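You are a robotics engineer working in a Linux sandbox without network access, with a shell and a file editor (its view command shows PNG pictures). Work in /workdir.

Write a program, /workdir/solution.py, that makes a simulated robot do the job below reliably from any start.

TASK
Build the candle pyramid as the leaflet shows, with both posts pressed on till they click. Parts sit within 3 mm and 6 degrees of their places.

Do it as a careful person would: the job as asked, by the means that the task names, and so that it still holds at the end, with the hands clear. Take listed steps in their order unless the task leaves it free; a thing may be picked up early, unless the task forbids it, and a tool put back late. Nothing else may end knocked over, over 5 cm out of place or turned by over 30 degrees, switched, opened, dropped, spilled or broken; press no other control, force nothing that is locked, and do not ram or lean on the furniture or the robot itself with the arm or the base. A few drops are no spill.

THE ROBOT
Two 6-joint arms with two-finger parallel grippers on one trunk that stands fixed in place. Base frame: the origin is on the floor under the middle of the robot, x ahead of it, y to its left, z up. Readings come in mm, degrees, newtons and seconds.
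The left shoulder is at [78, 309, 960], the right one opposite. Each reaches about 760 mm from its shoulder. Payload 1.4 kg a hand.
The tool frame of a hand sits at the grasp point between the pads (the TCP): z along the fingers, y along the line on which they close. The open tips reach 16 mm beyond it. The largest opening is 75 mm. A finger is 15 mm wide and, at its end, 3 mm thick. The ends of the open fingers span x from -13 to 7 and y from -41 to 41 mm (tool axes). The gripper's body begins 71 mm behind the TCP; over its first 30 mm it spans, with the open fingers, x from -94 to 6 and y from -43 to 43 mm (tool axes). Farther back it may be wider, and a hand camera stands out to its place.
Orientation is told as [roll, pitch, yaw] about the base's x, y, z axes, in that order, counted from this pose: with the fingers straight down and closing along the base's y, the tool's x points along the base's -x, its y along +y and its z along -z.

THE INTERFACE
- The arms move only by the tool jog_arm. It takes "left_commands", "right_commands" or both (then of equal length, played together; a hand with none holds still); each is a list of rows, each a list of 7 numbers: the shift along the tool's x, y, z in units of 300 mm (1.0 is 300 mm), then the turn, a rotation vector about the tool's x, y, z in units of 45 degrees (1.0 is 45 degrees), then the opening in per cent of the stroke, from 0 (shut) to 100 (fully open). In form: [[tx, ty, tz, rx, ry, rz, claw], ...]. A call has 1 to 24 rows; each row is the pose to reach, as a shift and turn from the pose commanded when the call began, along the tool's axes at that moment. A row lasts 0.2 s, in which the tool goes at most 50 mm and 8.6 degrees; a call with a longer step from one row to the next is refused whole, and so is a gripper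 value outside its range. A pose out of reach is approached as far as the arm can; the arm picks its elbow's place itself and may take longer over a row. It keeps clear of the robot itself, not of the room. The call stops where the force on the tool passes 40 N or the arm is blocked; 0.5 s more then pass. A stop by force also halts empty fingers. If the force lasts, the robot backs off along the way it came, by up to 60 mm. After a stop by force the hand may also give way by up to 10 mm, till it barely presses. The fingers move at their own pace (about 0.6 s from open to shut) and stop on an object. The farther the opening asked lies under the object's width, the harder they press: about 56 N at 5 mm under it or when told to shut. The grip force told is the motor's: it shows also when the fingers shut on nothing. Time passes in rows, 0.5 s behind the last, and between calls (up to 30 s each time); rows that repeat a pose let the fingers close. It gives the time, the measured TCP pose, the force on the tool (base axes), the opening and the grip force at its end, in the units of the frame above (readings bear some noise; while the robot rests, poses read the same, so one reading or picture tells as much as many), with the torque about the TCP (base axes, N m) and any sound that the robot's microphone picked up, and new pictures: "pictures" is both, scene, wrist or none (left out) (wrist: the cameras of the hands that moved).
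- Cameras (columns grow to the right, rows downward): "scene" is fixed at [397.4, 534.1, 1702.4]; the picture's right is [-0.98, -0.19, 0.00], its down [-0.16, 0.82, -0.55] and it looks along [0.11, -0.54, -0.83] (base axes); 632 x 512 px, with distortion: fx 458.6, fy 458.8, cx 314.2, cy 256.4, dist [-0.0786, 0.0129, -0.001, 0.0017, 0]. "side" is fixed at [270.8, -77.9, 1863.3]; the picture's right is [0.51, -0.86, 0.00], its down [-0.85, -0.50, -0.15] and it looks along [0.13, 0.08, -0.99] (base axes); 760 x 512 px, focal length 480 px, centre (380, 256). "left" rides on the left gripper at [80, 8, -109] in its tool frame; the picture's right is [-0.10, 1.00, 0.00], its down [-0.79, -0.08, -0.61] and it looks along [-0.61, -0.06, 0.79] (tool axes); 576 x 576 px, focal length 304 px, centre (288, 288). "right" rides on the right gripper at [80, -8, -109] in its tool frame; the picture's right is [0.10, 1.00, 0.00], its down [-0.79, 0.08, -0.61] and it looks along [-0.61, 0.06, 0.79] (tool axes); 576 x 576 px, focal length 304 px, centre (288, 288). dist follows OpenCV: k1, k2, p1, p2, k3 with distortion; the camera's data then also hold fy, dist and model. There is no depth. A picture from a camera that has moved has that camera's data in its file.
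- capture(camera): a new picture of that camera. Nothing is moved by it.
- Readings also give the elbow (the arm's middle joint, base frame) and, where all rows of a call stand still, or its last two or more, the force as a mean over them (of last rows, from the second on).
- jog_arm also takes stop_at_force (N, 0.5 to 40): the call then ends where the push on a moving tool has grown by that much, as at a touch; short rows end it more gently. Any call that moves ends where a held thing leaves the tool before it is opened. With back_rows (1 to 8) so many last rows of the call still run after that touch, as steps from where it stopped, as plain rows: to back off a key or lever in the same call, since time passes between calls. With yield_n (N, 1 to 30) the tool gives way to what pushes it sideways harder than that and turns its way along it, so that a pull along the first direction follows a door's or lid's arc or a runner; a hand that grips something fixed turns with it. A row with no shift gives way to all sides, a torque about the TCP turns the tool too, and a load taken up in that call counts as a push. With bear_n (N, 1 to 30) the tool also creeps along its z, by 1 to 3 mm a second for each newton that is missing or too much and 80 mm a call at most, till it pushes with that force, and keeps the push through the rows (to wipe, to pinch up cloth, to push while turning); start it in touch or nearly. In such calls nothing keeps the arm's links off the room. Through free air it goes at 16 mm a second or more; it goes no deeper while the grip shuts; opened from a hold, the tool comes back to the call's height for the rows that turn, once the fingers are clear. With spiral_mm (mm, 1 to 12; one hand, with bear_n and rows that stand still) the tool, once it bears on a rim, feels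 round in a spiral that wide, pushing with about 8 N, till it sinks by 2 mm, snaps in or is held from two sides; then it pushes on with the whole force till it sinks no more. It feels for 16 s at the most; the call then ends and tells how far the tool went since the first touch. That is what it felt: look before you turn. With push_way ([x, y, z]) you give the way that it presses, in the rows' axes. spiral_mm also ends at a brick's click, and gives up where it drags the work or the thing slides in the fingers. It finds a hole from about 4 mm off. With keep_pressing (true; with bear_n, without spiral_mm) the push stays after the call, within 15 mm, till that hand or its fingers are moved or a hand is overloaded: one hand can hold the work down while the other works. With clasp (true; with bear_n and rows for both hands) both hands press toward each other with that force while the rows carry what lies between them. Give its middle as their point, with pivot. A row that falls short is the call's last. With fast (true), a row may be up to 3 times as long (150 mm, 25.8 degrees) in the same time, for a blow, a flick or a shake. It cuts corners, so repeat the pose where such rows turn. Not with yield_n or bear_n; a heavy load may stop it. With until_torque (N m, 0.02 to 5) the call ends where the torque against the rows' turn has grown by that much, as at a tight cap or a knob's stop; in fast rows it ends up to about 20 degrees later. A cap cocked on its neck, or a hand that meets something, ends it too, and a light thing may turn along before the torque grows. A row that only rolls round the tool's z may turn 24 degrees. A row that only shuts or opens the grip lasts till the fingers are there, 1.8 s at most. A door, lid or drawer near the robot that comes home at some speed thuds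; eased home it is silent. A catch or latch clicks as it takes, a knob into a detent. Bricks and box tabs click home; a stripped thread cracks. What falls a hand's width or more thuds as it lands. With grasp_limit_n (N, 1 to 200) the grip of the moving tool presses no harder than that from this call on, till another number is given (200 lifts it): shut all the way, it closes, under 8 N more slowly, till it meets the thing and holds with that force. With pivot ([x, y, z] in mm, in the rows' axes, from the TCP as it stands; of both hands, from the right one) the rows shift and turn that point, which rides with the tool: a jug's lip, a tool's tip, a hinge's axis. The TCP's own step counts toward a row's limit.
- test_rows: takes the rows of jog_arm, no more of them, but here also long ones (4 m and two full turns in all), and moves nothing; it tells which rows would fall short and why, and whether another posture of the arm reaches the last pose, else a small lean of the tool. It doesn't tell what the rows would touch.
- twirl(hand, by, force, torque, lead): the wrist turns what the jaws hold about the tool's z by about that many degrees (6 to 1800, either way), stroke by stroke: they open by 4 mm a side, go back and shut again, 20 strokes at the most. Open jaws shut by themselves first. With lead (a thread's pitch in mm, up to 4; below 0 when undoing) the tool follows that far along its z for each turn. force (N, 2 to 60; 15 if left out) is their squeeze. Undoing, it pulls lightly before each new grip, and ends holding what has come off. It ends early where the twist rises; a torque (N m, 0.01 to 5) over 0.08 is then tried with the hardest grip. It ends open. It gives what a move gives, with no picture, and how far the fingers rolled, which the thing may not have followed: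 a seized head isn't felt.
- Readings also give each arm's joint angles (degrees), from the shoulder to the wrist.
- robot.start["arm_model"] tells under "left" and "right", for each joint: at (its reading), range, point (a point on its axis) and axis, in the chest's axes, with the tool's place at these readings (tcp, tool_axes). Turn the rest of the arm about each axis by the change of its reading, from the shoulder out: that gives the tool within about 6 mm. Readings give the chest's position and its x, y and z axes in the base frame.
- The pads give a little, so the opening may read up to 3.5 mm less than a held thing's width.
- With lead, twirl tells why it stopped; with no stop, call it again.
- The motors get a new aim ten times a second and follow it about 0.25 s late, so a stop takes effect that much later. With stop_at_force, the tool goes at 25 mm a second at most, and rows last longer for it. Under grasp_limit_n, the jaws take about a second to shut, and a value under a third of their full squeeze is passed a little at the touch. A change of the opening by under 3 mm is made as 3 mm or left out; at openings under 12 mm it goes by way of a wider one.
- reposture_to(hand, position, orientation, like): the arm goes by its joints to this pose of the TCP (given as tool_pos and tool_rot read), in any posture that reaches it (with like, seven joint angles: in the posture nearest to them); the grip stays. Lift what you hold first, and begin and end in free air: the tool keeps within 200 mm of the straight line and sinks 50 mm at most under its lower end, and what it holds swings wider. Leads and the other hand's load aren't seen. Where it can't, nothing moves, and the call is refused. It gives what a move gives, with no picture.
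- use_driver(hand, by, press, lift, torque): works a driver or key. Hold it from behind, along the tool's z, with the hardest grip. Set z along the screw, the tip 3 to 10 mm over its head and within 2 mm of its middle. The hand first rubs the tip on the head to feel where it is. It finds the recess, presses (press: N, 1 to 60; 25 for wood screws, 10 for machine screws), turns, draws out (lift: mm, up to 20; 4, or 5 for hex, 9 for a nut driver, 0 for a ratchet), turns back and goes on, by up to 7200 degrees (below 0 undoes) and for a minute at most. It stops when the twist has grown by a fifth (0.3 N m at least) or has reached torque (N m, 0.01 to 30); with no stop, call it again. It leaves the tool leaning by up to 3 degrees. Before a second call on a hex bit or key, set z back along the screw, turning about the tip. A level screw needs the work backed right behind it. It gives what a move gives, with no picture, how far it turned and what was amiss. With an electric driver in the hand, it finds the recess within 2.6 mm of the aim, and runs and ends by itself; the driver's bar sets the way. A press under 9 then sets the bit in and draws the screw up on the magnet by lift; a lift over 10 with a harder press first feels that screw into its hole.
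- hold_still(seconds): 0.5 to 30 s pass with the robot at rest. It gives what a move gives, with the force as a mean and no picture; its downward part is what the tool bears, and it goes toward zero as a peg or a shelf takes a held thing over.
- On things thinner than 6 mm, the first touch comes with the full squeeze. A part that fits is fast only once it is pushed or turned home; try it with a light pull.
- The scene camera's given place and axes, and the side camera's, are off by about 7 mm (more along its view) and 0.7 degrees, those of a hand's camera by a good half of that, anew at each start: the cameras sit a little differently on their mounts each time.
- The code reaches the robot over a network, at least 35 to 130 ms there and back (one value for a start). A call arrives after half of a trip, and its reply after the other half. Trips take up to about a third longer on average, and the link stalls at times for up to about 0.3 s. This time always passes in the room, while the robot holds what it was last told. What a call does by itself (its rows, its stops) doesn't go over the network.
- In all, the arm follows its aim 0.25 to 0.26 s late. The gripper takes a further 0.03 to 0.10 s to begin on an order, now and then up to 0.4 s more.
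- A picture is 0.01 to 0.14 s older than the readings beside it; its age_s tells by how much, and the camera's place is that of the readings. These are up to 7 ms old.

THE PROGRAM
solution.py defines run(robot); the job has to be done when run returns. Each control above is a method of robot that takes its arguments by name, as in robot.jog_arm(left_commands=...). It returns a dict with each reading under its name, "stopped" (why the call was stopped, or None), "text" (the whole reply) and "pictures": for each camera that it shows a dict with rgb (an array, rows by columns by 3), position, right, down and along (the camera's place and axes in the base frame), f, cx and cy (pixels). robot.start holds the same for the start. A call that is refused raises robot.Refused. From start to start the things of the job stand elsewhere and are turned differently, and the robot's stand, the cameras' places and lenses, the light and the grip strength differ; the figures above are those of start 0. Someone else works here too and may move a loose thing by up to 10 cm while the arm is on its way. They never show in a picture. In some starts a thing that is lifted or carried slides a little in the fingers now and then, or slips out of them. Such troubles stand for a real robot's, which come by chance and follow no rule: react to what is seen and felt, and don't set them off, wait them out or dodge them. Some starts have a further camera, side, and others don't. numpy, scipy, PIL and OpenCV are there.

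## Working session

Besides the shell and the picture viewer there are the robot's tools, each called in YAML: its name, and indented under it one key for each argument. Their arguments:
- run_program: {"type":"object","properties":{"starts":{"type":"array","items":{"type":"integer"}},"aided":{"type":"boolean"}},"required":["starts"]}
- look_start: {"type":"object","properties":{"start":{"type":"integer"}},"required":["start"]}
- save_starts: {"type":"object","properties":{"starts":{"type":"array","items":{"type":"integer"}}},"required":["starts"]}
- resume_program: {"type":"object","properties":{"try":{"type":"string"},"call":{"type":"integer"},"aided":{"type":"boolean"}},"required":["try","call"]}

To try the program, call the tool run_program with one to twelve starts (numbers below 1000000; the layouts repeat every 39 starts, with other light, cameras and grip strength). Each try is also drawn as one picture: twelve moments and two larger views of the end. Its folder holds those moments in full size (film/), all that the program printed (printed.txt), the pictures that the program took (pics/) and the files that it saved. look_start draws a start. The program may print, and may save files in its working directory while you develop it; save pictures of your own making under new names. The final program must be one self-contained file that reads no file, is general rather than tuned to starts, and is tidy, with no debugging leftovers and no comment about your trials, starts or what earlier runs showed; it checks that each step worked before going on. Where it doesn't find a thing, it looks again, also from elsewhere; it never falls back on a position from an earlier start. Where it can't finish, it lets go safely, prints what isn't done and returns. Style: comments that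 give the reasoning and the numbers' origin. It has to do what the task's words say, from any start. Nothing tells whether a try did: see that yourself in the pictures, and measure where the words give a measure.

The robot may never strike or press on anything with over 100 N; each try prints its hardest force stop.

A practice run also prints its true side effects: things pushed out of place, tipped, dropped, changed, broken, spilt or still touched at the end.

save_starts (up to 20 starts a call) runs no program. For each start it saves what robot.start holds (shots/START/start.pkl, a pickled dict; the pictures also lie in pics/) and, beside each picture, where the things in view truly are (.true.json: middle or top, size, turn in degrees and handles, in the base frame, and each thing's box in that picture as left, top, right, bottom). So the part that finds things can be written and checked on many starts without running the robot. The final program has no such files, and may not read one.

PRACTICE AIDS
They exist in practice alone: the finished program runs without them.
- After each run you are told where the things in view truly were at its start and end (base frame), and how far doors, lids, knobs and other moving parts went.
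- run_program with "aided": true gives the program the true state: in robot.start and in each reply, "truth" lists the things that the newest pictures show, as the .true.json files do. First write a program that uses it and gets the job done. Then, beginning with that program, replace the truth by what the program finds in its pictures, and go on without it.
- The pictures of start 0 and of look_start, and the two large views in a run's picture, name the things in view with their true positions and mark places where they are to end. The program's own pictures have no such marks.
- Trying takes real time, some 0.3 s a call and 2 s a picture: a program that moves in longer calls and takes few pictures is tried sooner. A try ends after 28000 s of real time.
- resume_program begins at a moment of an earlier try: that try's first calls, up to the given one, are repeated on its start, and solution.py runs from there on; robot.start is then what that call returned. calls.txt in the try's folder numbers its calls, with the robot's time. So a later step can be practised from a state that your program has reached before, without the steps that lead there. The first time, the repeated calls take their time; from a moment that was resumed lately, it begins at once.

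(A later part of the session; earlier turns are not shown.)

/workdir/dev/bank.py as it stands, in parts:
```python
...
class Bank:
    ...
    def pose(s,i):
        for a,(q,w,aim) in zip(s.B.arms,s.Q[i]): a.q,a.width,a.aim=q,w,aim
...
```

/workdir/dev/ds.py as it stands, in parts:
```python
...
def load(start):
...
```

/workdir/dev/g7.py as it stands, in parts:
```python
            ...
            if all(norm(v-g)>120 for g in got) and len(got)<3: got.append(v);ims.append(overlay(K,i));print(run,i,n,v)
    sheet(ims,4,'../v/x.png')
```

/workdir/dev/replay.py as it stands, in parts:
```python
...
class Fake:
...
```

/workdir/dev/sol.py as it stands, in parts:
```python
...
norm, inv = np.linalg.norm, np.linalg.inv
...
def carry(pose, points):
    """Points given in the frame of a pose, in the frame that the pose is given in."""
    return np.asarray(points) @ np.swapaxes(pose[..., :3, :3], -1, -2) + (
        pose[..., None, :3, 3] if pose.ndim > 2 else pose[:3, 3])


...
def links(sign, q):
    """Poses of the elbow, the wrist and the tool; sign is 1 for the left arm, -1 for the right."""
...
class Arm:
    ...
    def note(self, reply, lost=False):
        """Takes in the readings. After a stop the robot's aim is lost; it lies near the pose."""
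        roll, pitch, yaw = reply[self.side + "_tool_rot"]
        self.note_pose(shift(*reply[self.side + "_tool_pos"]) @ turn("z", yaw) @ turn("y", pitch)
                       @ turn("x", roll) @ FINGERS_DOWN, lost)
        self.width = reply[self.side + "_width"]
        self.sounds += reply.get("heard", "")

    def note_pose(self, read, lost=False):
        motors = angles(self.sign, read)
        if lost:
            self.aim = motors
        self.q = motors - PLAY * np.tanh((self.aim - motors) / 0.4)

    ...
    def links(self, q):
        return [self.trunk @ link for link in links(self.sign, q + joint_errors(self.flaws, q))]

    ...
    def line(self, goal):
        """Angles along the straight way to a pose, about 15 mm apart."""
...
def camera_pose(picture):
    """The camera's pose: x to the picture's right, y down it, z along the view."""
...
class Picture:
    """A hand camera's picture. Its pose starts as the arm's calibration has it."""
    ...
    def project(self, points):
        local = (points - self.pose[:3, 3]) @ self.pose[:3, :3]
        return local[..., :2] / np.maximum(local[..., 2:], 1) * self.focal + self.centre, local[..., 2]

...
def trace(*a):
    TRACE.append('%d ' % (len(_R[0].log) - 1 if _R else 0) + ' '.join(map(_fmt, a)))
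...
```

```bash
cd /workdir/dev && cut -c1-140 ../runs/032_start16/trace.txt; cat > g8.py <<'E'
from g7 import *
from g6 import scan
K=Bank('031_start16');B=K.B
L=pickle.load(open('../runs/032_start16/log.pkl','rb'))
for i,(n,k,r) in enumerate(L):
    if n=='jog_arm':
        s='left' if 'left_commands' in k else 'right';print(i,s,len(k[s+'_commands']),np.array(r[s+'_tool_pos']),np.array(r[s+'_tool_rot']),np.array(r[s+'_force']),r['stopped'])
E
python g8.py
```

```text
0 == None call 70
7 pic [-5.0 25.0 120.0 -15.0 90.0 0.0] [-0.0 1.0 0.1]
10 no [-5.0 25.0 120.0 -15.0 90.0 0.0] the left arm stopped: out of reach
17 pic [-25.0 25.0 120.0 -15.0 40.0 60.0] [-0.1 1.0 -0.2]
19 no [-25.0 25.0 120.0 -15.0 40.0 60.0] the left arm stopped: out of reach
20 no [-25.0 15.0 110.0 -45.0 140.0 -60.0] the left arm stopped: out of reach
21 no [-45.0 5.0 90.0 -10.0 90.0 90.0] the left arm stopped: out of reach
22 no [-45.0 20.0 135.0 30.0 90.0 0.0] the left arm stopped: out of reach
23 JUDGE worst 0.0 BAD brass candle cup off 329 tilt 0; BAD brass candle cup off 219 tilt 0; BAD brass candle cup off 131 tilt 0; BAD brass 
1 left 24 [ 308.2  360.  1027.1] [  0.5 -24.1  -2.5] [3.4 0.7 4.4] None
2 left 9 [ 285.5  383.  1035.1] [  0.2 -28.8  20.1] [ 2.9 -0.7  3.6] None
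3 right 18 [ 537.3 -342.3  880.9] [  0.2 -50.3  -5.6] [ 1.2 -1.8  2.9] None
4 right 7 [ 536.9 -338.3  844.7] [  0.2 -50.3  -4.9] [ 1.4 -0.5  3.2] None
5 left 24 [ 468.2 -110.9 1079.2] [ -1.3 -62.2 -81.3] [-7.7  4.8 -3.4] None
6 left 10 [ 428.6 -186.3 1063.8] [   6.1  -66.  -100. ] [-7.3  7.3 -2.5] None
8 left 24 [ 338.3 -137.6 1015.4] [  2.2 -69.1 -11.2] [ 2.5 -8.   0.7] None
9 left 2 [ 337.2 -136.6 1017. ] [  0.4 -69.5  -9. ] [ 2.4 -7.1  2. ] None
10 left 12 [ 258.2 -226.2 1034.2] [-12.7 -71.8  -6.6] [-1.   9.9 -3.2] None
11 left 24 [ 386.3  296.7 1039.7] [  8.  -35.8   5.1] [ 5.3 -0.9  3.4] None
12 left 12 [ 279.2  378.3 1032.7] [ -0.2 -29.   20.5] [ 3.4 -0.2  2.8] None
13 right 3 [ 543.7 -337.1  884.3] [  0.1 -55.3  -4.5] [ 4.4 -0.5 -1.8] None
14 right 24 [ 511.  -342.1  918.4] [ 65.3   1.4 -58.9] [-3.3  3.6  1.1] None
15 left 24 [ 545.8  -68.1 1083.6] [ -7.7 -66.  -50.2] [-10.3   4.2  -4.8] None
16 left 15 [ 464.5 -265.8 1043. ] [ 11.3 -76.7 -93.6] [-10.1  10.6  -2.4] None
18 left 17 [ 388.2 -247.7 1077.9] [-29.  -77.2  -4. ] [ 5.3 -9.6  2.1] None
19 left 12 [ 250.9 -312.7 1022.6] [-13.  -73.9 -33.3] [-0.7  0.4  3.4] None
20 left 24 [ 250.7 -312.5 1022. ] [-12.9 -73.8 -33.5] [-0.7  1.3  3.3] None
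21 left 24 [ 250.7 -312.5 1021.9] [-12.8 -73.8 -33.5] [-0.3 -1.1  2.8] None
22 left 24 [ 250.7 -312.5 1021.7] [-12.8 -73.8 -33.5] [0.3 0.2 3.3] None
```

View /workdir/runs/032_start16/film.png

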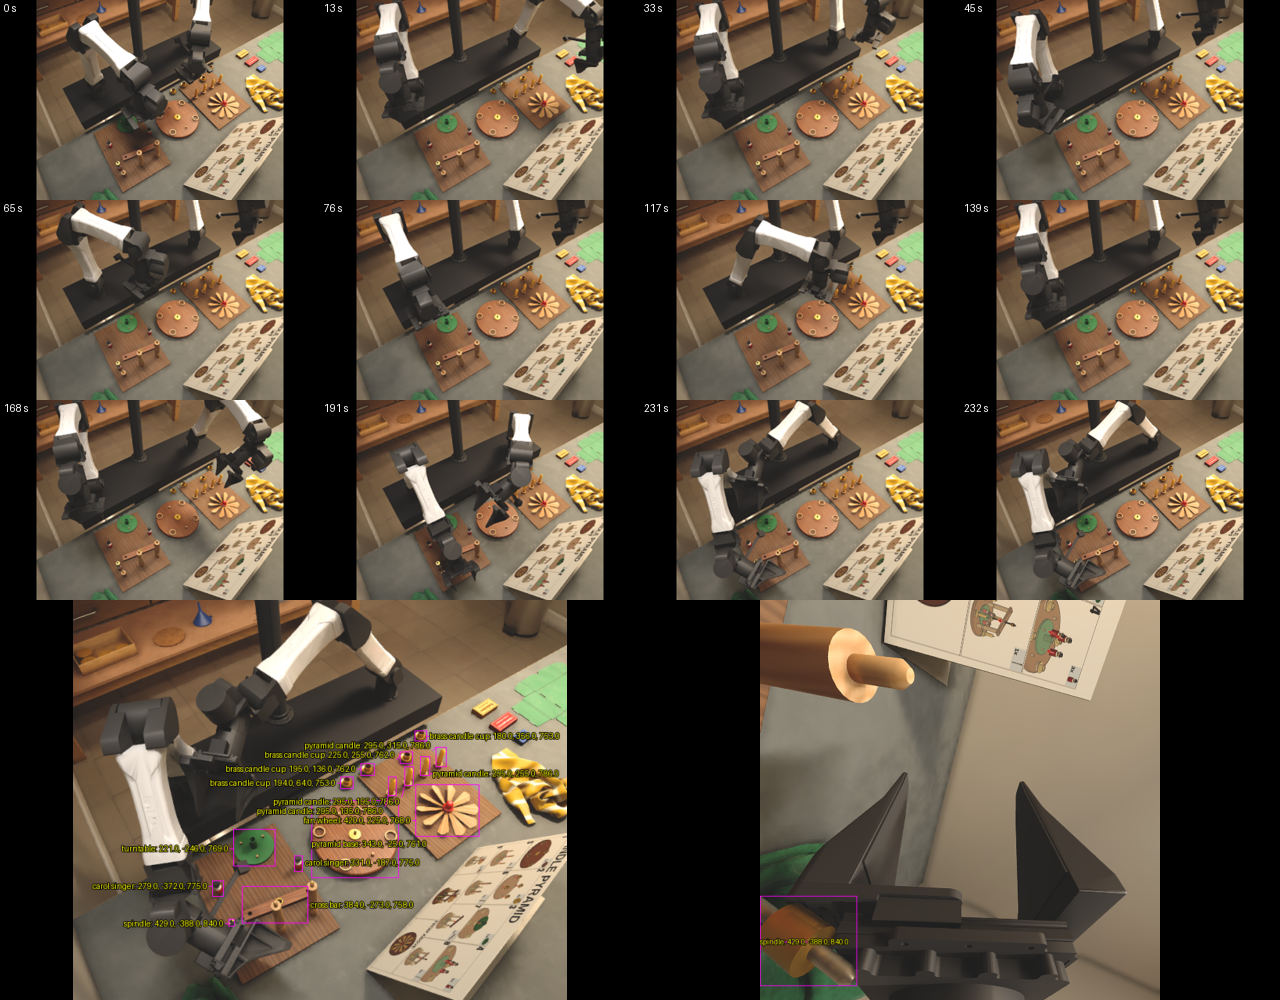

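```bash
cd /workdir/dev && cat > g8.py <<'E'
from g7 import *
import sys
K=Bank('031_start16');B=K.B;d='../runs/032_start16';K.L=L=pickle.load(open(d+'/log.pkl','rb'));K.R=Fake(L,1e9,d);ims=[];ori={}
for i,(n,k,r) in enumerate(L):
    if n=='jog_arm':
        for a in B.arms:
            if a.side+'_commands' in k: a.note(r,True)
    if n=='capture' and k['camera']=='left':
        K.R.i=i;raw=K.R.un(r)['pictures']['left'];a=B.arms[0];a.note_pose(camera_pose(raw)@inv(a.given_mount),True);p=Picture(a,raw,B.arms);o=B.arms[1];W=o.links(o.q)[1]
        # orthographic-like resample on the wrist's x-z plane
        X,Z=np.meshgrid(np.arange(-150,270,.5),np.arange(130,-130,-.5));px=p.project(carry(W,np.c_[X.ravel(),0*X.ravel(),Z.ravel()]))[0].reshape(*X.shape,2).astype(np.float32)
        im=cv2.remap(np.clip((p.tone/1e3)*24-30,0,255).astype(np.uint8)[...,::-1].copy(),px,None,cv2.INTER_CUBIC)
        for x in range(-150,270,50): cv2.line(im,((x+150)*2,0),((x+150)*2,520),(0,255,0),1);cv2.putText(im,str(x),((x+150)*2+2,12),0,.45,(0,0,255))
        for z in range(-100,130,50): cv2.line(im,(0,(130-z)*2),(840,(130-z)*2),(0,255,0),1);cv2.putText(im,str(z),(2,(130-z)*2-2),0,.45,(0,0,255))
        ims.append(im);print(o.q,carry(inv(W),p.pose[:3,3]))
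cv2.imwrite('../v/x.png',np.hstack(ims))
E
python g8.py
```

```text
[ -4.6  25.2 120.  -15.5  90.    0.2] [ 49.6 276.5  29.2]
[-24.8  25.2 119.4 -14.7  40.7  59.3] [ 22.6 317.8 -57.8]
```

View /workdir/v/x.png

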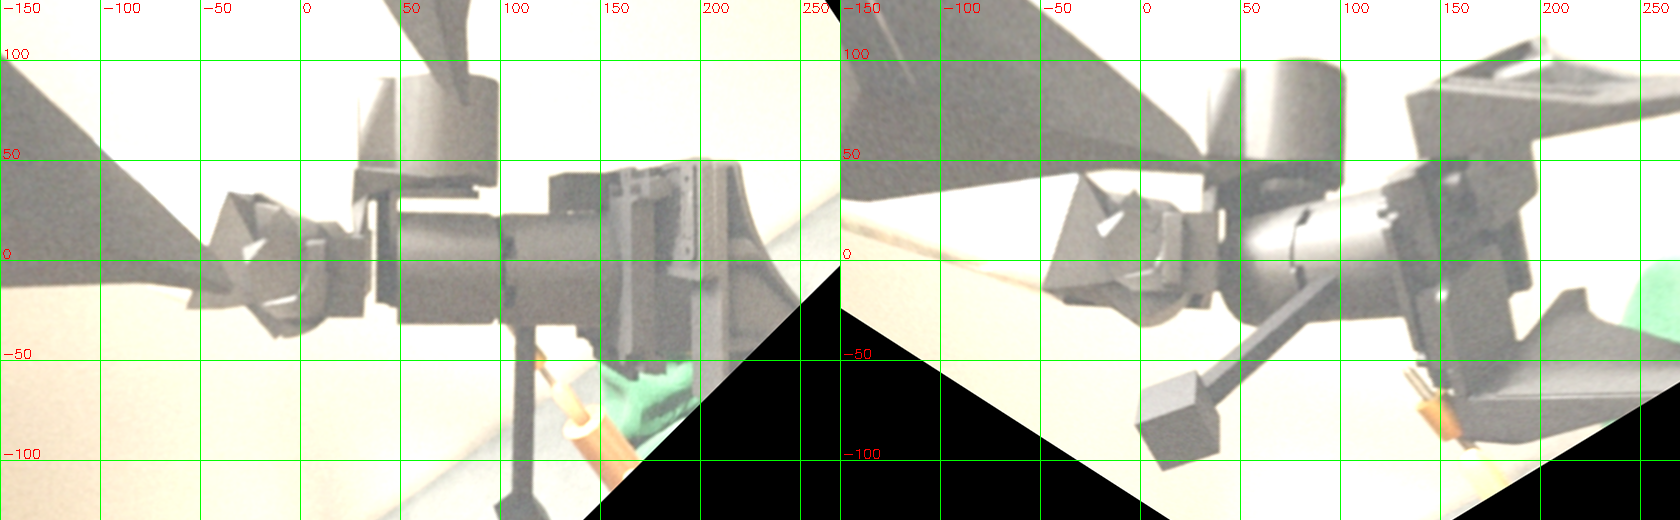

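```bash
cd /workdir && cat > dev/hi.sh <<'E'
#!/bin/bash
# hi.sh RUN [lines before] [max hitches]: trace before each hitch, without stock lines
grep -v " stock \| turn \| track " /workdir/runs/$1/trace.txt | grep -B${2:-6} -m${3:-8} HITCH | cut -c1-130
E
chmod +x dev/hi.sh; echo 2; dev/hi.sh 031_start2 5 6; echo 13;  dev/hi.sh 031_start13 8 1; echo 18; dev/hi.sh 031_start18 8 1; echo 1; dev/hi.sh 031_start1 6 1;  echo 6; dev/hi.sh 031_start6 4 2
```

```text
2
94   at [0.3 -0.4 1.0 -0.2 -0.4 -0.4]
95   width 18.50 19.20
104   look [1.0 -5.7 36.4 -3.8 0.4 0.2]
108   look [-2.1 0.6 31.6 -1.1 -0.3 1.3]
111   look [-0.0 -0.8 29.6 -1.5 -1.2 1.3]
112 HITCH the left arm stopped: out of reach
--
178   locate [0.5 -0.5 0.4] 0.53
179   at [-0.7 -2.9 -2.6 0.1 -0.0 -0.1]
180   at [1.7 2.2 0.7 1.4 -0.6 -0.1]
181   width 32.80 34.00
193   locate [-1.1 -3.3 -0.1] 0.17
193 HITCH the cup is not where it was
--
323   locate [-1.0 -0.3 0.4] 0.12
324   at [-3.2 -1.5 7.0 0.1 0.3 -0.5]
325   at [-2.5 -0.6 7.5 0.3 0.2 -0.4]
326   at [-2.6 -0.5 7.4 0.3 0.2 -0.5]
327   width 26.90 19.20
328 HITCH the fingers missed the cup
--
633   sunk [3.9 1.8 -8.0 11.6 12.1 -1.5]
634   again [11.7 -6.0 -16.0 10.5 10.0 -2.6]
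635   relaxed [16.6 -9.4 -17.3 10.2 8.4 -2.9]
641   look [-18.8 8.2 7.7 12.4 19.5 -0.9]
644   look [-17.2 9.1 7.4 15.2 21.1 -1.2]
645 HITCH the left arm stopped: out of reach
691 == candle call 691
691 plan candle [259.1 309.9 984.2] 99.46 0.14
691   left tilt 8.00 
698   look [-41.4 -29.6 110.2 -53.2 79.4 -18.1]
698 HITCH the left arm cannot reach along a line
741 == candle call 741
741 plan candle [258.6 351.2 987.3] 103.24 0.16
741   left tilt 8.00 
748   look [-12.4 37.2 104.8 83.8 40.3 -16.8]
748 HITCH the left arm cannot reach along a line
13
756   mouth [1.4 -0.6 5.5 3.0 -2.2 0.1]
757   mouth [-1.9 -1.6 3.2 3.8 -1.5 -0.3]
758   sunk [-0.7 -3.2 -1.8 4.4 -1.2 -0.4]
759   again [0.4 -0.2 -12.1 6.8 -0.9 -0.1]
760   again [0.0 -0.8 -12.6 7.3 -0.8 -0.3]
761   again [-0.2 -0.8 -13.2 8.0 -0.5 -0.1]
762   again [-0.4 -0.1 -13.8 9.0 0.0 0.1]
763   relaxed [0.2 0.1 -10.2 9.2 -0.2 0.3]
765 HITCH the left arm cannot reach along a line
18
615   look [-3.7 -1.5 32.1 -0.7 0.3 -0.1]
616   mouth [-0.4 -0.4 2.1 -0.9 0.5 -0.3]
617   sunk [-0.5 -0.5 -5.0 -1.2 0.9 -0.1]
618   again [-0.0 0.8 -16.0 -1.6 1.7 0.0]
619   again [-0.3 0.9 -16.5 -1.9 1.8 -0.1]
620   again [-0.7 0.7 -17.3 -2.0 2.0 0.1]
621   again [-2.0 2.7 -18.1 -2.1 2.0 0.2]
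622   relaxed [-1.3 2.1 -16.8 -2.0 2.0 0.1]
624 HITCH the right arm cannot reach along a line
1
205 plan cup [301.0 441.3 753.3] 2.61 0.66
205   left tilt 8.00 
212   locate [0.8 0.7 0.2] 0.32
215   locate [-0.8 0.4 0.3] 0.21
216   at [-0.2 -2.7 -0.2 -0.2 -0.1 -0.0]
217   width 30.40 19.20
218 HITCH the fingers missed the cup
6
98   locate [-0.6 -0.4 -0.2] 0.46
99   at [-0.1 -0.6 -2.3 -0.1 -0.4 0.0]
100   width 18.40 19.20
112   locate [2.5 -5.8 -0.2] 0.10
112 HITCH the cup is not where it was
--
198   locate [0.8 -0.4 -0.6] 0.45
199   at [-0.9 -2.1 1.4 -0.3 1.0 0.2]
200   width 33.10 34.00
211   locate [6.3 -0.0 -0.1] 0.12
211 HITCH the cup is not where it was
```

```bash
cd /workdir && dev/hi.sh 031_start16 7 7; cd dev; python - <<'E'
import pickle
for s in (2,16,6,13,18,22,0,1):
    L=pickle.load(open(f'../runs/031_start{s}/log.pkl','rb'))
    for i,(n,k,r) in enumerate(L):
        if n=='jog_arm' and ('out of reach' in r.get('text','') or r.get('stopped')):
            sd='left' if 'left_commands' in k else 'right'
            print(s,i,sd,len(k[sd+'_commands']),r[sd+'_tool_pos'],r[sd+'_tool_rot'],r[sd+'_width'],[l[:200] for l in r['text'].split('\n') if 'reach' in l or 'stopped' in l])
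E
```

```text
153   again [-1.7 -2.2 -8.4 0.5 -0.2 -0.4]
154   again [-2.1 -2.6 -8.9 1.1 -0.3 -0.5]
155   relaxed [-0.9 -1.9 -7.6 1.3 -0.6 -0.5]
160   sits cup [0.4 -0.5 -0.6] 0.71 0.63 221
160 == cup call 160
160 plan cup [192.7 134.0 762.5] 1.22 2.03
160   right tilt 20.00 
161 HITCH the left arm stopped: out of reach
211 found cup [193.4 132.1 762.9] 1.64 0.52
211 == cup call 211
211 plan cup [193.4 132.1 762.9] 1.64 1.53
211   left tilt 20.00 
216   locate [-0.1 0.6 0.1] 0.48
217 HITCH the left arm stopped: out of reach
--
385   again [-0.3 -0.6 -8.1 -0.1 1.2 1.3]
386   relaxed [-0.5 -0.7 -8.5 -0.1 1.4 1.4]
391   sits cup [-0.5 0.3 -1.2] 1.02 0.48 279
391 == turntable call 391
391 plan turntable [219.5 -248.0 769.1] 0.21 0.01
391   right tilt 8.00 
397   locate [3.8 -5.7 0.0] 0.06
397 HITCH the turntable is not where it was
--
610   at [0.5 -3.9 1.1 -1.2 -2.3 -0.1]
611   at [-2.3 -1.3 -0.4 -0.3 -2.2 -0.5]
612   width 17.60 17.80
622   look [-8.6 6.8 34.8 1.9 -0.6 1.2]
626   look [-9.5 9.4 25.0 2.7 0.9 1.4]
629   look [-3.8 12.5 23.3 3.0 -0.4 1.5]
630   mouth [0.2 4.1 8.1 0.4 -0.9 1.6]
631 HITCH the right arm stopped: out of reach
--
1118   sunk [-7.7 -10.5 -10.1 -11.7 5.9 -1.0]
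1119   relaxed [-10.2 -11.4 -12.6 -12.5 6.1 -0.7]
1124   look [-23.7 -12.2 138.7 -4.8 3.5 1.7]
1127   look [-16.3 -5.8 136.1 -5.3 3.6 0.9]
1128   mouth [-3.8 -1.7 -8.0 -5.0 2.6 -0.4]
1129   sunk [-7.4 0.9 -8.2 -5.2 2.4 0.2]
1130   relaxed [-10.0 3.0 -8.4 -5.5 2.3 0.9]
1131 HITCH the spindle does not go in
--
1232   look [-14.9 0.1 150.1 -2.3 3.1 1.5]
1235   look [-10.3 -1.3 141.3 0.4 4.1 -4.1]
1236   mouth [-2.6 -1.9 -7.9 7.3 4.8 -11.4]
1237   sunk [-2.7 -1.2 -7.4 7.4 4.7 -11.5]
1238   again [2.1 1.4 -8.4 5.8 4.4 -11.8]
1239   again [6.0 3.0 -8.1 2.9 2.8 -9.8]
1240   relaxed [6.1 0.6 -8.7 2.5 2.9 -9.9]
1241 HITCH the spindle does not go in
--
1319   again [1.6 7.5 -10.9 -1.8 -0.1 -0.3]
1320   relaxed [2.9 6.7 -11.0 -1.9 -0.2 -0.3]
1325   look [-20.9 -15.6 138.9 -8.6 4.7 1.9]
1328   look [-12.9 -9.1 133.7 -6.5 2.7 1.2]
1329   mouth [-8.1 -6.4 -9.7 -5.8 1.9 1.2]
1330   sunk [-14.3 -11.7 -8.0 -7.2 2.8 1.7]
1331   relaxed [-17.4 -14.9 -9.6 -8.5 3.3 2.0]
1332 HITCH the right arm cannot reach along a line
2 112 left 4 [453.9, 122.1, 824.1] [5.3, 29.9, -102.0] 18.5 ['left hand out of reach, approached as far as the arm can: row 2 (row 2: the arm would meet the other arm; short by 3.0 mm and 0.0 degrees)']
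2 645 left 4 [460.0, 126.5, 832.1] [10.0, -79.6, -40.4] 13.0 ['left hand out of reach, approached as far as the arm can: row 3 (row 3: joint 4 at its end (1 is at the shoulder); short by 2.0 mm and 4.0 degrees)']
16 120 right 21 [372.1, -288.3, 881.5] [3.5, -48.4, 36.8] 75.0 ['right hand out of reach, approached as far as the arm can: row 14 (row 14: the arm would meet the other arm; short by 9.0 mm and 2.0 degrees)']
16 121 right 14 [373.1, -283.9, 879.6] [3.3, -48.8, 38.4] 75.0 ['right hand out of reach, approached as far as the arm can: row 2 (row 2: the arm would meet the other arm; short by 6.0 mm and 3.0 degrees)']
16 122 right 20 [373.2, -283.9, 879.6] [3.3, -48.8, 38.5] 75.0 ['right hand out of reach, approached as far as the arm can: row 1 (row 1: the arm would meet the other arm; short by 4.0 mm and 1.0 degrees)']
16 161 left 24 [405.0, -91.7, 841.1] [6.0, 17.8, -145.5] 45.4 ['left hand out of reach, approached as far as the arm can: row 6 (row 6: the arm would meet the other arm; short by 5.0 mm and 1.0 degrees)']
16 163 right 1 [449.2, -212.3, 942.7] [2.0, -42.9, 71.4] 75.0 ['right hand out of reach, approached as far as the arm can: row 1 (row 1: the arm would meet the other arm; short by 8.0 mm and 2.0 degrees)']
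16 217 left 8 [186.5, 120.5, 795.8] [-4.8, 17.7, -36.0] 36.4 ["left hand out of reach, approached as far as the arm can: row 8 (row 8: the arm would meet the robot's body; short by 7.0 mm and 0.0 degrees)"]
16 631 right 4 [310.7, -13.9, 819.1] [3.0, 9.8, 140.9] 17.5 ['right hand out of reach, approached as far as the arm can: row 4 (row 4: the arm would meet the other arm; short by 4.0 mm and 1.0 degrees)']
13 662 left 15 [281.2, -87.0, 996.9] [-7.0, -70.6, 7.2] 39.9 ['left hand out of reach, approached as far as the arm can: row 9 (row 9: the arm would meet the other arm; short by 14.0 mm and 1.0 degrees)']
13 663 left 15 [281.4, -87.9, 998.1] [-7.5, -70.6, 7.6] 39.9 ['left hand out of reach, approached as far as the arm can: row 1 (row 1: the arm would meet the other arm; short by 5.0 mm and 1.0 degrees)']
```

```bash
cd /workdir; wc -l src/*.py
```

```text
   77 src/10_poses.py
  239 src/20_arm.py
  209 src/30_shapes.py
  151 src/40_vision.py
  174 src/50_finding.py
  322 src/60_bench.py
  164 src/70_plan.py
  290 src/80_job.py
  181 src/90_run.py
 1807 total
```

```bash
cd /workdir; cat src/00*.py src/10_poses.py src/20_arm.py
```

```text
from contextlib import suppress
from copy import copy
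from itertools import chain, islice, product

import cv2
import numpy as np
from scipy.ndimage import distance_transform_edt
from scipy.optimize import least_squares
from scipy.sparse.csgraph import dijkstra
from scipy.spatial.distance import cdist
from scipy.spatial.transform import Rotation

# --------------------------------------------------------------------------------------------
# Poses are 4 x 4 matrices in mm; angles are in degrees. Most helpers also take stacks of them.
# --------------------------------------------------------------------------------------------

norm, inv = np.linalg.norm, np.linalg.inv


def shift(x=0.0, y=0.0, z=0.0):
    place = np.stack(np.broadcast_arrays(x, y, z), -1)
    pose = np.tile(np.eye(4), place.shape[:-1] + (1, 1))
    pose[..., :3, 3] = place
    return pose


def turn(axis, degrees):
    i, j = {"x": (1, 2), "y": (2, 0), "z": (0, 1)}[axis]
    angle = np.radians(degrees)
    pose = np.tile(np.eye(4), np.shape(angle) + (1, 1))
    pose[..., i, i] = pose[..., j, j] = np.cos(angle)
    pose[..., j, i], pose[..., i, j] = np.sin(angle), -np.sin(angle)
    return pose


def carry(pose, points):
    """Points given in the frame of a pose, in the frame that the pose is given in."""
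    return np.asarray(points) @ np.swapaxes(pose[..., :3, :3], -1, -2) + (
        pose[..., None, :3, 3] if pose.ndim > 2 else pose[:3, 3])


def nudged(pose, step, centre):
    """The pose after a shift (step[:3]) and a turn (rotation vector step[3:]) about a centre."""
    move = shift(*(centre + step[:3]))
    move[:3, :3] = Rotation.from_rotvec(step[3:], degrees=True).as_matrix()
    return move @ shift(*-centre) @ pose


def gap(start, end, centre):
    """The step that nudged() needs to get from one pose to another."""
    move = end @ inv(start)
    return np.r_[carry(move, centre) - centre,
                 Rotation.from_matrix(move[:3, :3]).as_rotvec(degrees=True)]


def bearing(vector):
    return np.degrees(np.arctan2(vector[..., 1], vector[..., 0]))


def lean(pose):
    """Angle between a pose's z axis and the vertical."""
    return np.degrees(np.arccos(np.clip(pose[..., 2, 2], -1, 1)))


def circle(radius, count, height=0.0):
    angle = np.arange(count) * 2 * np.pi / count
    return np.c_[radius * np.cos(angle), radius * np.sin(angle), np.full(count, height)]


FINGERS_DOWN = turn("y", 180)


def hand_pose(place, yaw, tilt):
    """A tool pose whose fingers close level and point ahead of straight down by tilt."""
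    return shift(*place) @ turn("z", yaw) @ turn("y", -np.asarray(tilt)) @ FINGERS_DOWN


# --------------------------------------------------------------------------------------------
# The arms
# --------------------------------------------------------------------------------------------

# Link lengths and joint ranges are those of robot.start["arm_model"]; the ranges are cut by the
# few degrees that an aim has to lie ahead of a joint, and so that the elbow never locks straight.
WRIST_TO_TOOL = turn("y", 90) @ shift(44, 0, 166.3)
UPPER_ARM, FOREARM = 264.0, np.hypot(245, 60)
LOWEST = np.array([-140, -80, 30, -84, 7, -113])
HIGHEST = np.array([165, 110, 168, 84, 173, 113])
# Per joint, in degrees: how far the aim must lead before friction lets the link go, and how far
# the motor, whose angle is what is read, runs ahead of the link in the gears' play.
FRICTION = np.array([0.5, 1.35, 1.1, 1.2, 0.92, 0.75])
BALANCE = np.array([0, -0.15, -0.4, 0, 0, 0])  # the middle of that band, against the arm's weight
PLAY = np.array([0.25, 0.08, 0.04, 0.06, 0.06, 0.08])
TRAIL = np.array([0.35, 0, 0.4, 1, 1, 0.85])  # rows by which the joints trail the shoulder
SAG = np.array([0.7, 0.35, 0.45])  # degrees that the lifting joints give with the arm stretched out
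STIFFNESS = np.array([80, 80, 80, 10, 10, 10])  # N m per radian, from torque readings against lead
STROKE = 75.0
# One stage of a run-in, about 8.5 mm down, and the joints that steer it: shoulder and wrist.
RUN_IN = np.array([0, 1.1, 0, -0.8, 0.6, 0.4])
SHOULDER, PLUMB, STEERING, TURNING = np.array([[0, 1, 0, 0, 0, 0], [0, 1, 0, 1, 0, 0],
                                               [0, 1, 0, 1, 1, 0], [0, 1, 0, 1, 1, 1]])


class Hitch(Exception):
    """A step did not work as planned; the caller may look again and try anew."""


def links(sign, q):
    """Poses of the elbow, the wrist and the tool; sign is 1 for the left arm, -1 for the right."""
    q = np.moveaxis(np.asarray(q, float), -1, 0)
    elbow = (shift(60, 300 * sign, 960) @ turn("z", -sign * q[0]) @ shift(20) @ turn("y", q[1])
             @ shift(z=UPPER_ARM) @ turn("y", q[2] - 90))
    wrist = elbow @ shift(245, 0, 60) @ turn("y", q[3])
    tool = wrist @ shift(74) @ turn("z", sign * (q[4] - 90)) @ turn("x", -sign * q[5])
    return elbow, wrist, tool @ WRIST_TO_TOOL


def angles(sign, tool):
    """The inverse of links(). A pose that is too far away yields a straight elbow."""
    flange = tool @ inv(WRIST_TO_TOOL)
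    centre = flange[..., :3, 3] - [60, 300 * sign, 960]
    swing = bearing(centre)
    flange = turn("z", -swing) @ flange
    pitch = np.arctan2(-flange[..., 2, 0], flange[..., 0, 0])
    sweep = np.degrees(np.arcsin(np.clip(flange[..., 1, 0], -1, 1)))
    rest = turn("z", -sweep) @ turn("y", -np.degrees(pitch)) @ flange
    roll = np.degrees(np.arctan2(rest[..., 2, 1], rest[..., 1, 1]))
    out = np.hypot(centre[..., 0], centre[..., 1]) - 20 - 74 * np.cos(pitch)
    up = centre[..., 2] + 74 * np.sin(pitch)
    bend = np.arccos(np.clip(
        (out ** 2 + up ** 2 - UPPER_ARM ** 2 - FOREARM ** 2) / (2 * UPPER_ARM * FOREARM), -1, 1))
    shoulder = np.degrees(np.arctan2(out, up) - np.arctan2(FOREARM * np.sin(bend),
                                                           UPPER_ARM + FOREARM * np.cos(bend)))
    elbow = np.degrees(bend + np.arctan2(60, 245))
    return np.stack([-sign * swing, shoulder, elbow, np.degrees(pitch) - shoulder - elbow + 90,
                     90 + sign * sweep, -sign * roll], -1)


def joint_errors(flaws, q):
    """How far the links truly stand from their readings: six zero errors, and a sag of the three
    lifting joints that grows with the reach of the weight they carry."""
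    upper, fore, hand = np.moveaxis(np.radians(np.cumsum(q[..., 1:4], -1) - [0, 90, 90]), -1, 0)
    hand = np.cos(hand) * (74 + 70 * np.sin(np.radians(q[..., 4])))
    fore = 1.25 * (245 * np.cos(fore) + 60 * np.sin(fore)) + hand
    upper = 1.6 * UPPER_ARM * np.sin(upper) + fore
    errors = flaws[:6] + np.zeros_like(q)
    errors[..., 1:4] += flaws[6:9] * np.stack([upper / 800, fore / 400, hand / 150], -1)
    return errors


class Arm:
    """One arm. Poses are true ones, as far as the calibration knows; q holds the links' angles as
    the robot counts them, and aim the angles that the motors were last told."""

    def __init__(self, robot, side):
        self.robot, self.side = robot, side
        self.sign = 1 if side == "left" else -1
        self.flaws, self.trunk = np.r_[np.zeros(6), SAG], np.eye(4)
        self.grey = np.array([0.05, -0.12])  # the table's usual hue, till it has been measured
        self.claw, self.sounds = 100.0, ""
        self.load = self.hold = self.grip = None  # what is held, how, and its pose in the tool frame
        self.note(robot.start, lost=True)
        self.mount = self.given_mount = (inv(links(self.sign, self.aim)[2])
                                         @ camera_pose(robot.start["pictures"][side]))

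    def note(self, reply, lost=False):
        """Takes in the readings. After a stop the robot's aim is lost; it lies near the pose."""
        roll, pitch, yaw = reply[self.side + "_tool_rot"]
        self.note_pose(shift(*reply[self.side + "_tool_pos"]) @ turn("z", yaw) @ turn("y", pitch)
                       @ turn("x", roll) @ FINGERS_DOWN, lost)
        self.width = reply[self.side + "_width"]
        self.sounds += reply.get("heard", "")

    def note_pose(self, read, lost=False):
        motors = angles(self.sign, read)
        if lost:
            self.aim = motors
        self.q = motors - PLAY * np.tanh((self.aim - motors) / 0.4)

    @property
    def tool(self):
        return self.links(self.q)[2]

    def links(self, q):
        return [self.trunk @ link for link in links(self.sign, q + joint_errors(self.flaws, q))]

    def angles(self, tool):
        """Angles that put the tool at a pose, and whether the joints allow them."""
        true = angles(self.sign, inv(self.trunk) @ tool)
        q = true - joint_errors(self.flaws, true - joint_errors(self.flaws, true))
        return q, ((q > LOWEST) & (q < HIGHEST)).all(-1) & (true[..., 2] > 20)

    def send(self, aims, **options):
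        """Plays joint aims as rows, each counted from the aim at the start of its call."""
        for first in range(0, len(aims), 24):
            batch = np.array(aims[first:first + 24])
            steps = inv(links(self.sign, self.aim)[2]) @ links(self.sign, batch)[2]
            turns = Rotation.from_matrix(steps[:, :3, :3]).as_rotvec(degrees=True)
            rows = np.c_[steps[:, :3, 3] / 300, turns / 45, np.full(len(batch), self.claw)]
            try:
                reply = self.robot.jog_arm(**{self.side + "_commands": rows.tolist()}, **options)
            except self.robot.Refused as refusal:
                raise Hitch(f"the {self.side} arm refused a move: {refusal}") from refusal
            self.aim = batch[-1]
            trouble = reply["stopped"] or ("out of reach" in reply["text"] and "out of reach")
            self.note(reply, lost=bool(trouble))
            if trouble:
                raise Hitch(f"the {self.side} arm stopped: {trouble}")

    def rows_between(self, start, end, pace, ahead=0):
        """Steps of at most pace mm; a degree counts as 5.5 mm, as in a row's limits. A long move
        starts and ends gently, so that the soft arm does not swing. Each joint is told its way so
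        many rows ahead."""
        count = 1
        while True:
            parts = np.minimum((np.arange(1, count + 1)[:, None] + ahead) / count, 1)
            path = start + (end - start) * (parts if count < 5 else np.sin(parts * np.pi / 2) ** 2)
            tools = links(self.sign, np.r_[[start], path])[2]
            steps = inv(tools[:-1]) @ tools[1:]
            degrees = max(np.degrees(Rotation.from_matrix(steps[:, :3, :3]).magnitude()).max(),
                          abs(np.diff(np.r_[[start], path], axis=0)).max())
            longest = max(norm(steps[:, :3, 3], axis=1).max(), 5.5 * degrees)
            if longest <= pace:
                return list(path)
            count += 1

    def follow(self, path, pace, rest=0):
        """Moves the links through a list of angles, good to a few mm. Each joint's aim runs ahead
        by most of its friction, and the move first waits for the joints that have to turn back.
        In a fast move the joints that trail the others are also told their way earlier."""
        aims, last, lead = [self.aim], self.q, self.aim - self.q
        for q in path:
            way = np.sign(q - last) * (abs(q - last) > 0.1)
            needed = 0.8 * way * FRICTION + BALANCE
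            lead, before = np.where(way * (needed - lead) > 0, needed, lead), lead
            if len(aims) == 1 and abs(lead - before).max() > 0.6:
                aims += self.rows_between(self.aim, last + lead, 40)
                aims += aims[-1:] * (pace < 20)
            aims += self.rows_between(aims[-1], q + lead, pace, TRAIL * (pace >= 20))
            last = q
        self.send(aims[1:] + aims[-1:] * rest)

    def line(self, goal):
        """Angles along the straight way to a pose, about 15 mm apart."""
        start = self.tool
        step = gap(start, goal, start[:3, 3])
        count = 1 + int(max(norm(step[:3]) / 15, norm(step[3:]) / 6))
        q = self.angles(np.array([nudged(start, step * part, start[:3, 3])
                                  for part in np.arange(1, count + 1) / count]))[0]
        # The planned limits leave a reserve, of which a correction may use a part.
        if (q < LOWEST - 3).any() or (q > HIGHEST + 3).any():
            raise Hitch(f"the {self.side} arm cannot reach along a line")
        return q

    def slide(self, goal, pace=10):
        self.follow(self.line(goal), pace)

    def relax(self):
        """Takes the strain off whatever the hand is holding."""
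        self.send(self.rows_between(self.aim, self.q + BALANCE, 25))

    def rates(self, point):
        """Shift of a point (tool frame) and turn of the tool per degree of each joint."""
        tools = self.links(self.q + np.eye(7, 6, -1) / 100)[2]
        return np.transpose([gap(tools[0], t, carry(tools[0], point)) * 100 for t in tools[1:]])

    def before(self, goal, stages, steering=STEERING):
        """The posture from which so many stages of descend() lead to a pose."""
        return self.angles(goal)[0] - stages * RUN_IN * steering

    def wind_up(self, goal, stages, steering):
        self.slide(self.links(self.before(goal, stages, steering))[2], 12)

    def descend(self, goal, point, stages=1, steering=STEERING, newtons=0):
        """Takes the next of the stages that bring a point (tool frame) to its place at a goal pose.

        A joint that turns back has to cross its friction band, whose width is known only to some
        mm at the tool, while one that goes on keeps its lead and follows within about 1 mm. So as
        few joints as possible steer, each in one direction, and the others are left at rest."""
        weights = np.array([1, 1, 1, 0, 0, 1.2 * steering[5]])  # a degree of yaw is 1.2 mm at a post
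        rates = weights[:, None] * self.rates(point) * steering
        error = weights * gap(self.tool, goal, carry(self.tool, point))
        step = np.linalg.solve(rates.T @ rates + 0.06 * np.eye(6), rates.T @ error) / stages
        way = np.sign(step) * (abs(step) > 0.08)
        taut = way * (self.aim - self.q - BALANCE) / FRICTION
        lead = way * FRICTION * np.where((taut > 0.4) & (taut < 1.7), (1 + taut) / 2, 1) + BALANCE
        self.send(np.linspace(self.aim, self.q + step + lead + self.strain(point, newtons), 5)[1:])

    def strain(self, point, newtons):
        """The leads with which a point (tool frame) pushes straight down. The joints are springs of
        unlike stiffness: an aim straight below would fold the wrist and shove the work away."""
        return np.degrees(np.degrees(-newtons * self.rates(point)[2] / 1000) / STIFFNESS)

    def press(self, point, newtons):
        """Pushes down for half a second. The robot ends a hard push as blocked, which does no harm."""
        rest = self.q + self.strain(point, 2)
        ramp = self.rows_between(rest, self.q + self.strain(point, newtons), 42)
        with suppress(Hitch):
            self.send([rest, *ramp, ramp[-1], ramp[-1], *ramp[-2::-1], rest])

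    def set_width(self, width):
        self.claw = float(np.clip(width / STROKE * 100, 0, 100))
        self.send([self.aim])

    def squeeze(self, newtons):
        self.claw = 0.0
        self.send([self.aim] * 2, grasp_limit_n=newtons)


def camera_pose(picture):
    """The camera's pose: x to the picture's right, y down it, z along the view."""
    pose = shift(*picture["position"])
    pose[:3, :3] = Rotation.from_matrix(
        np.transpose([picture["right"], picture["down"], picture["along"]])).as_matrix()
    return pose

cat: 'src/00*.py': No such file or directory
```

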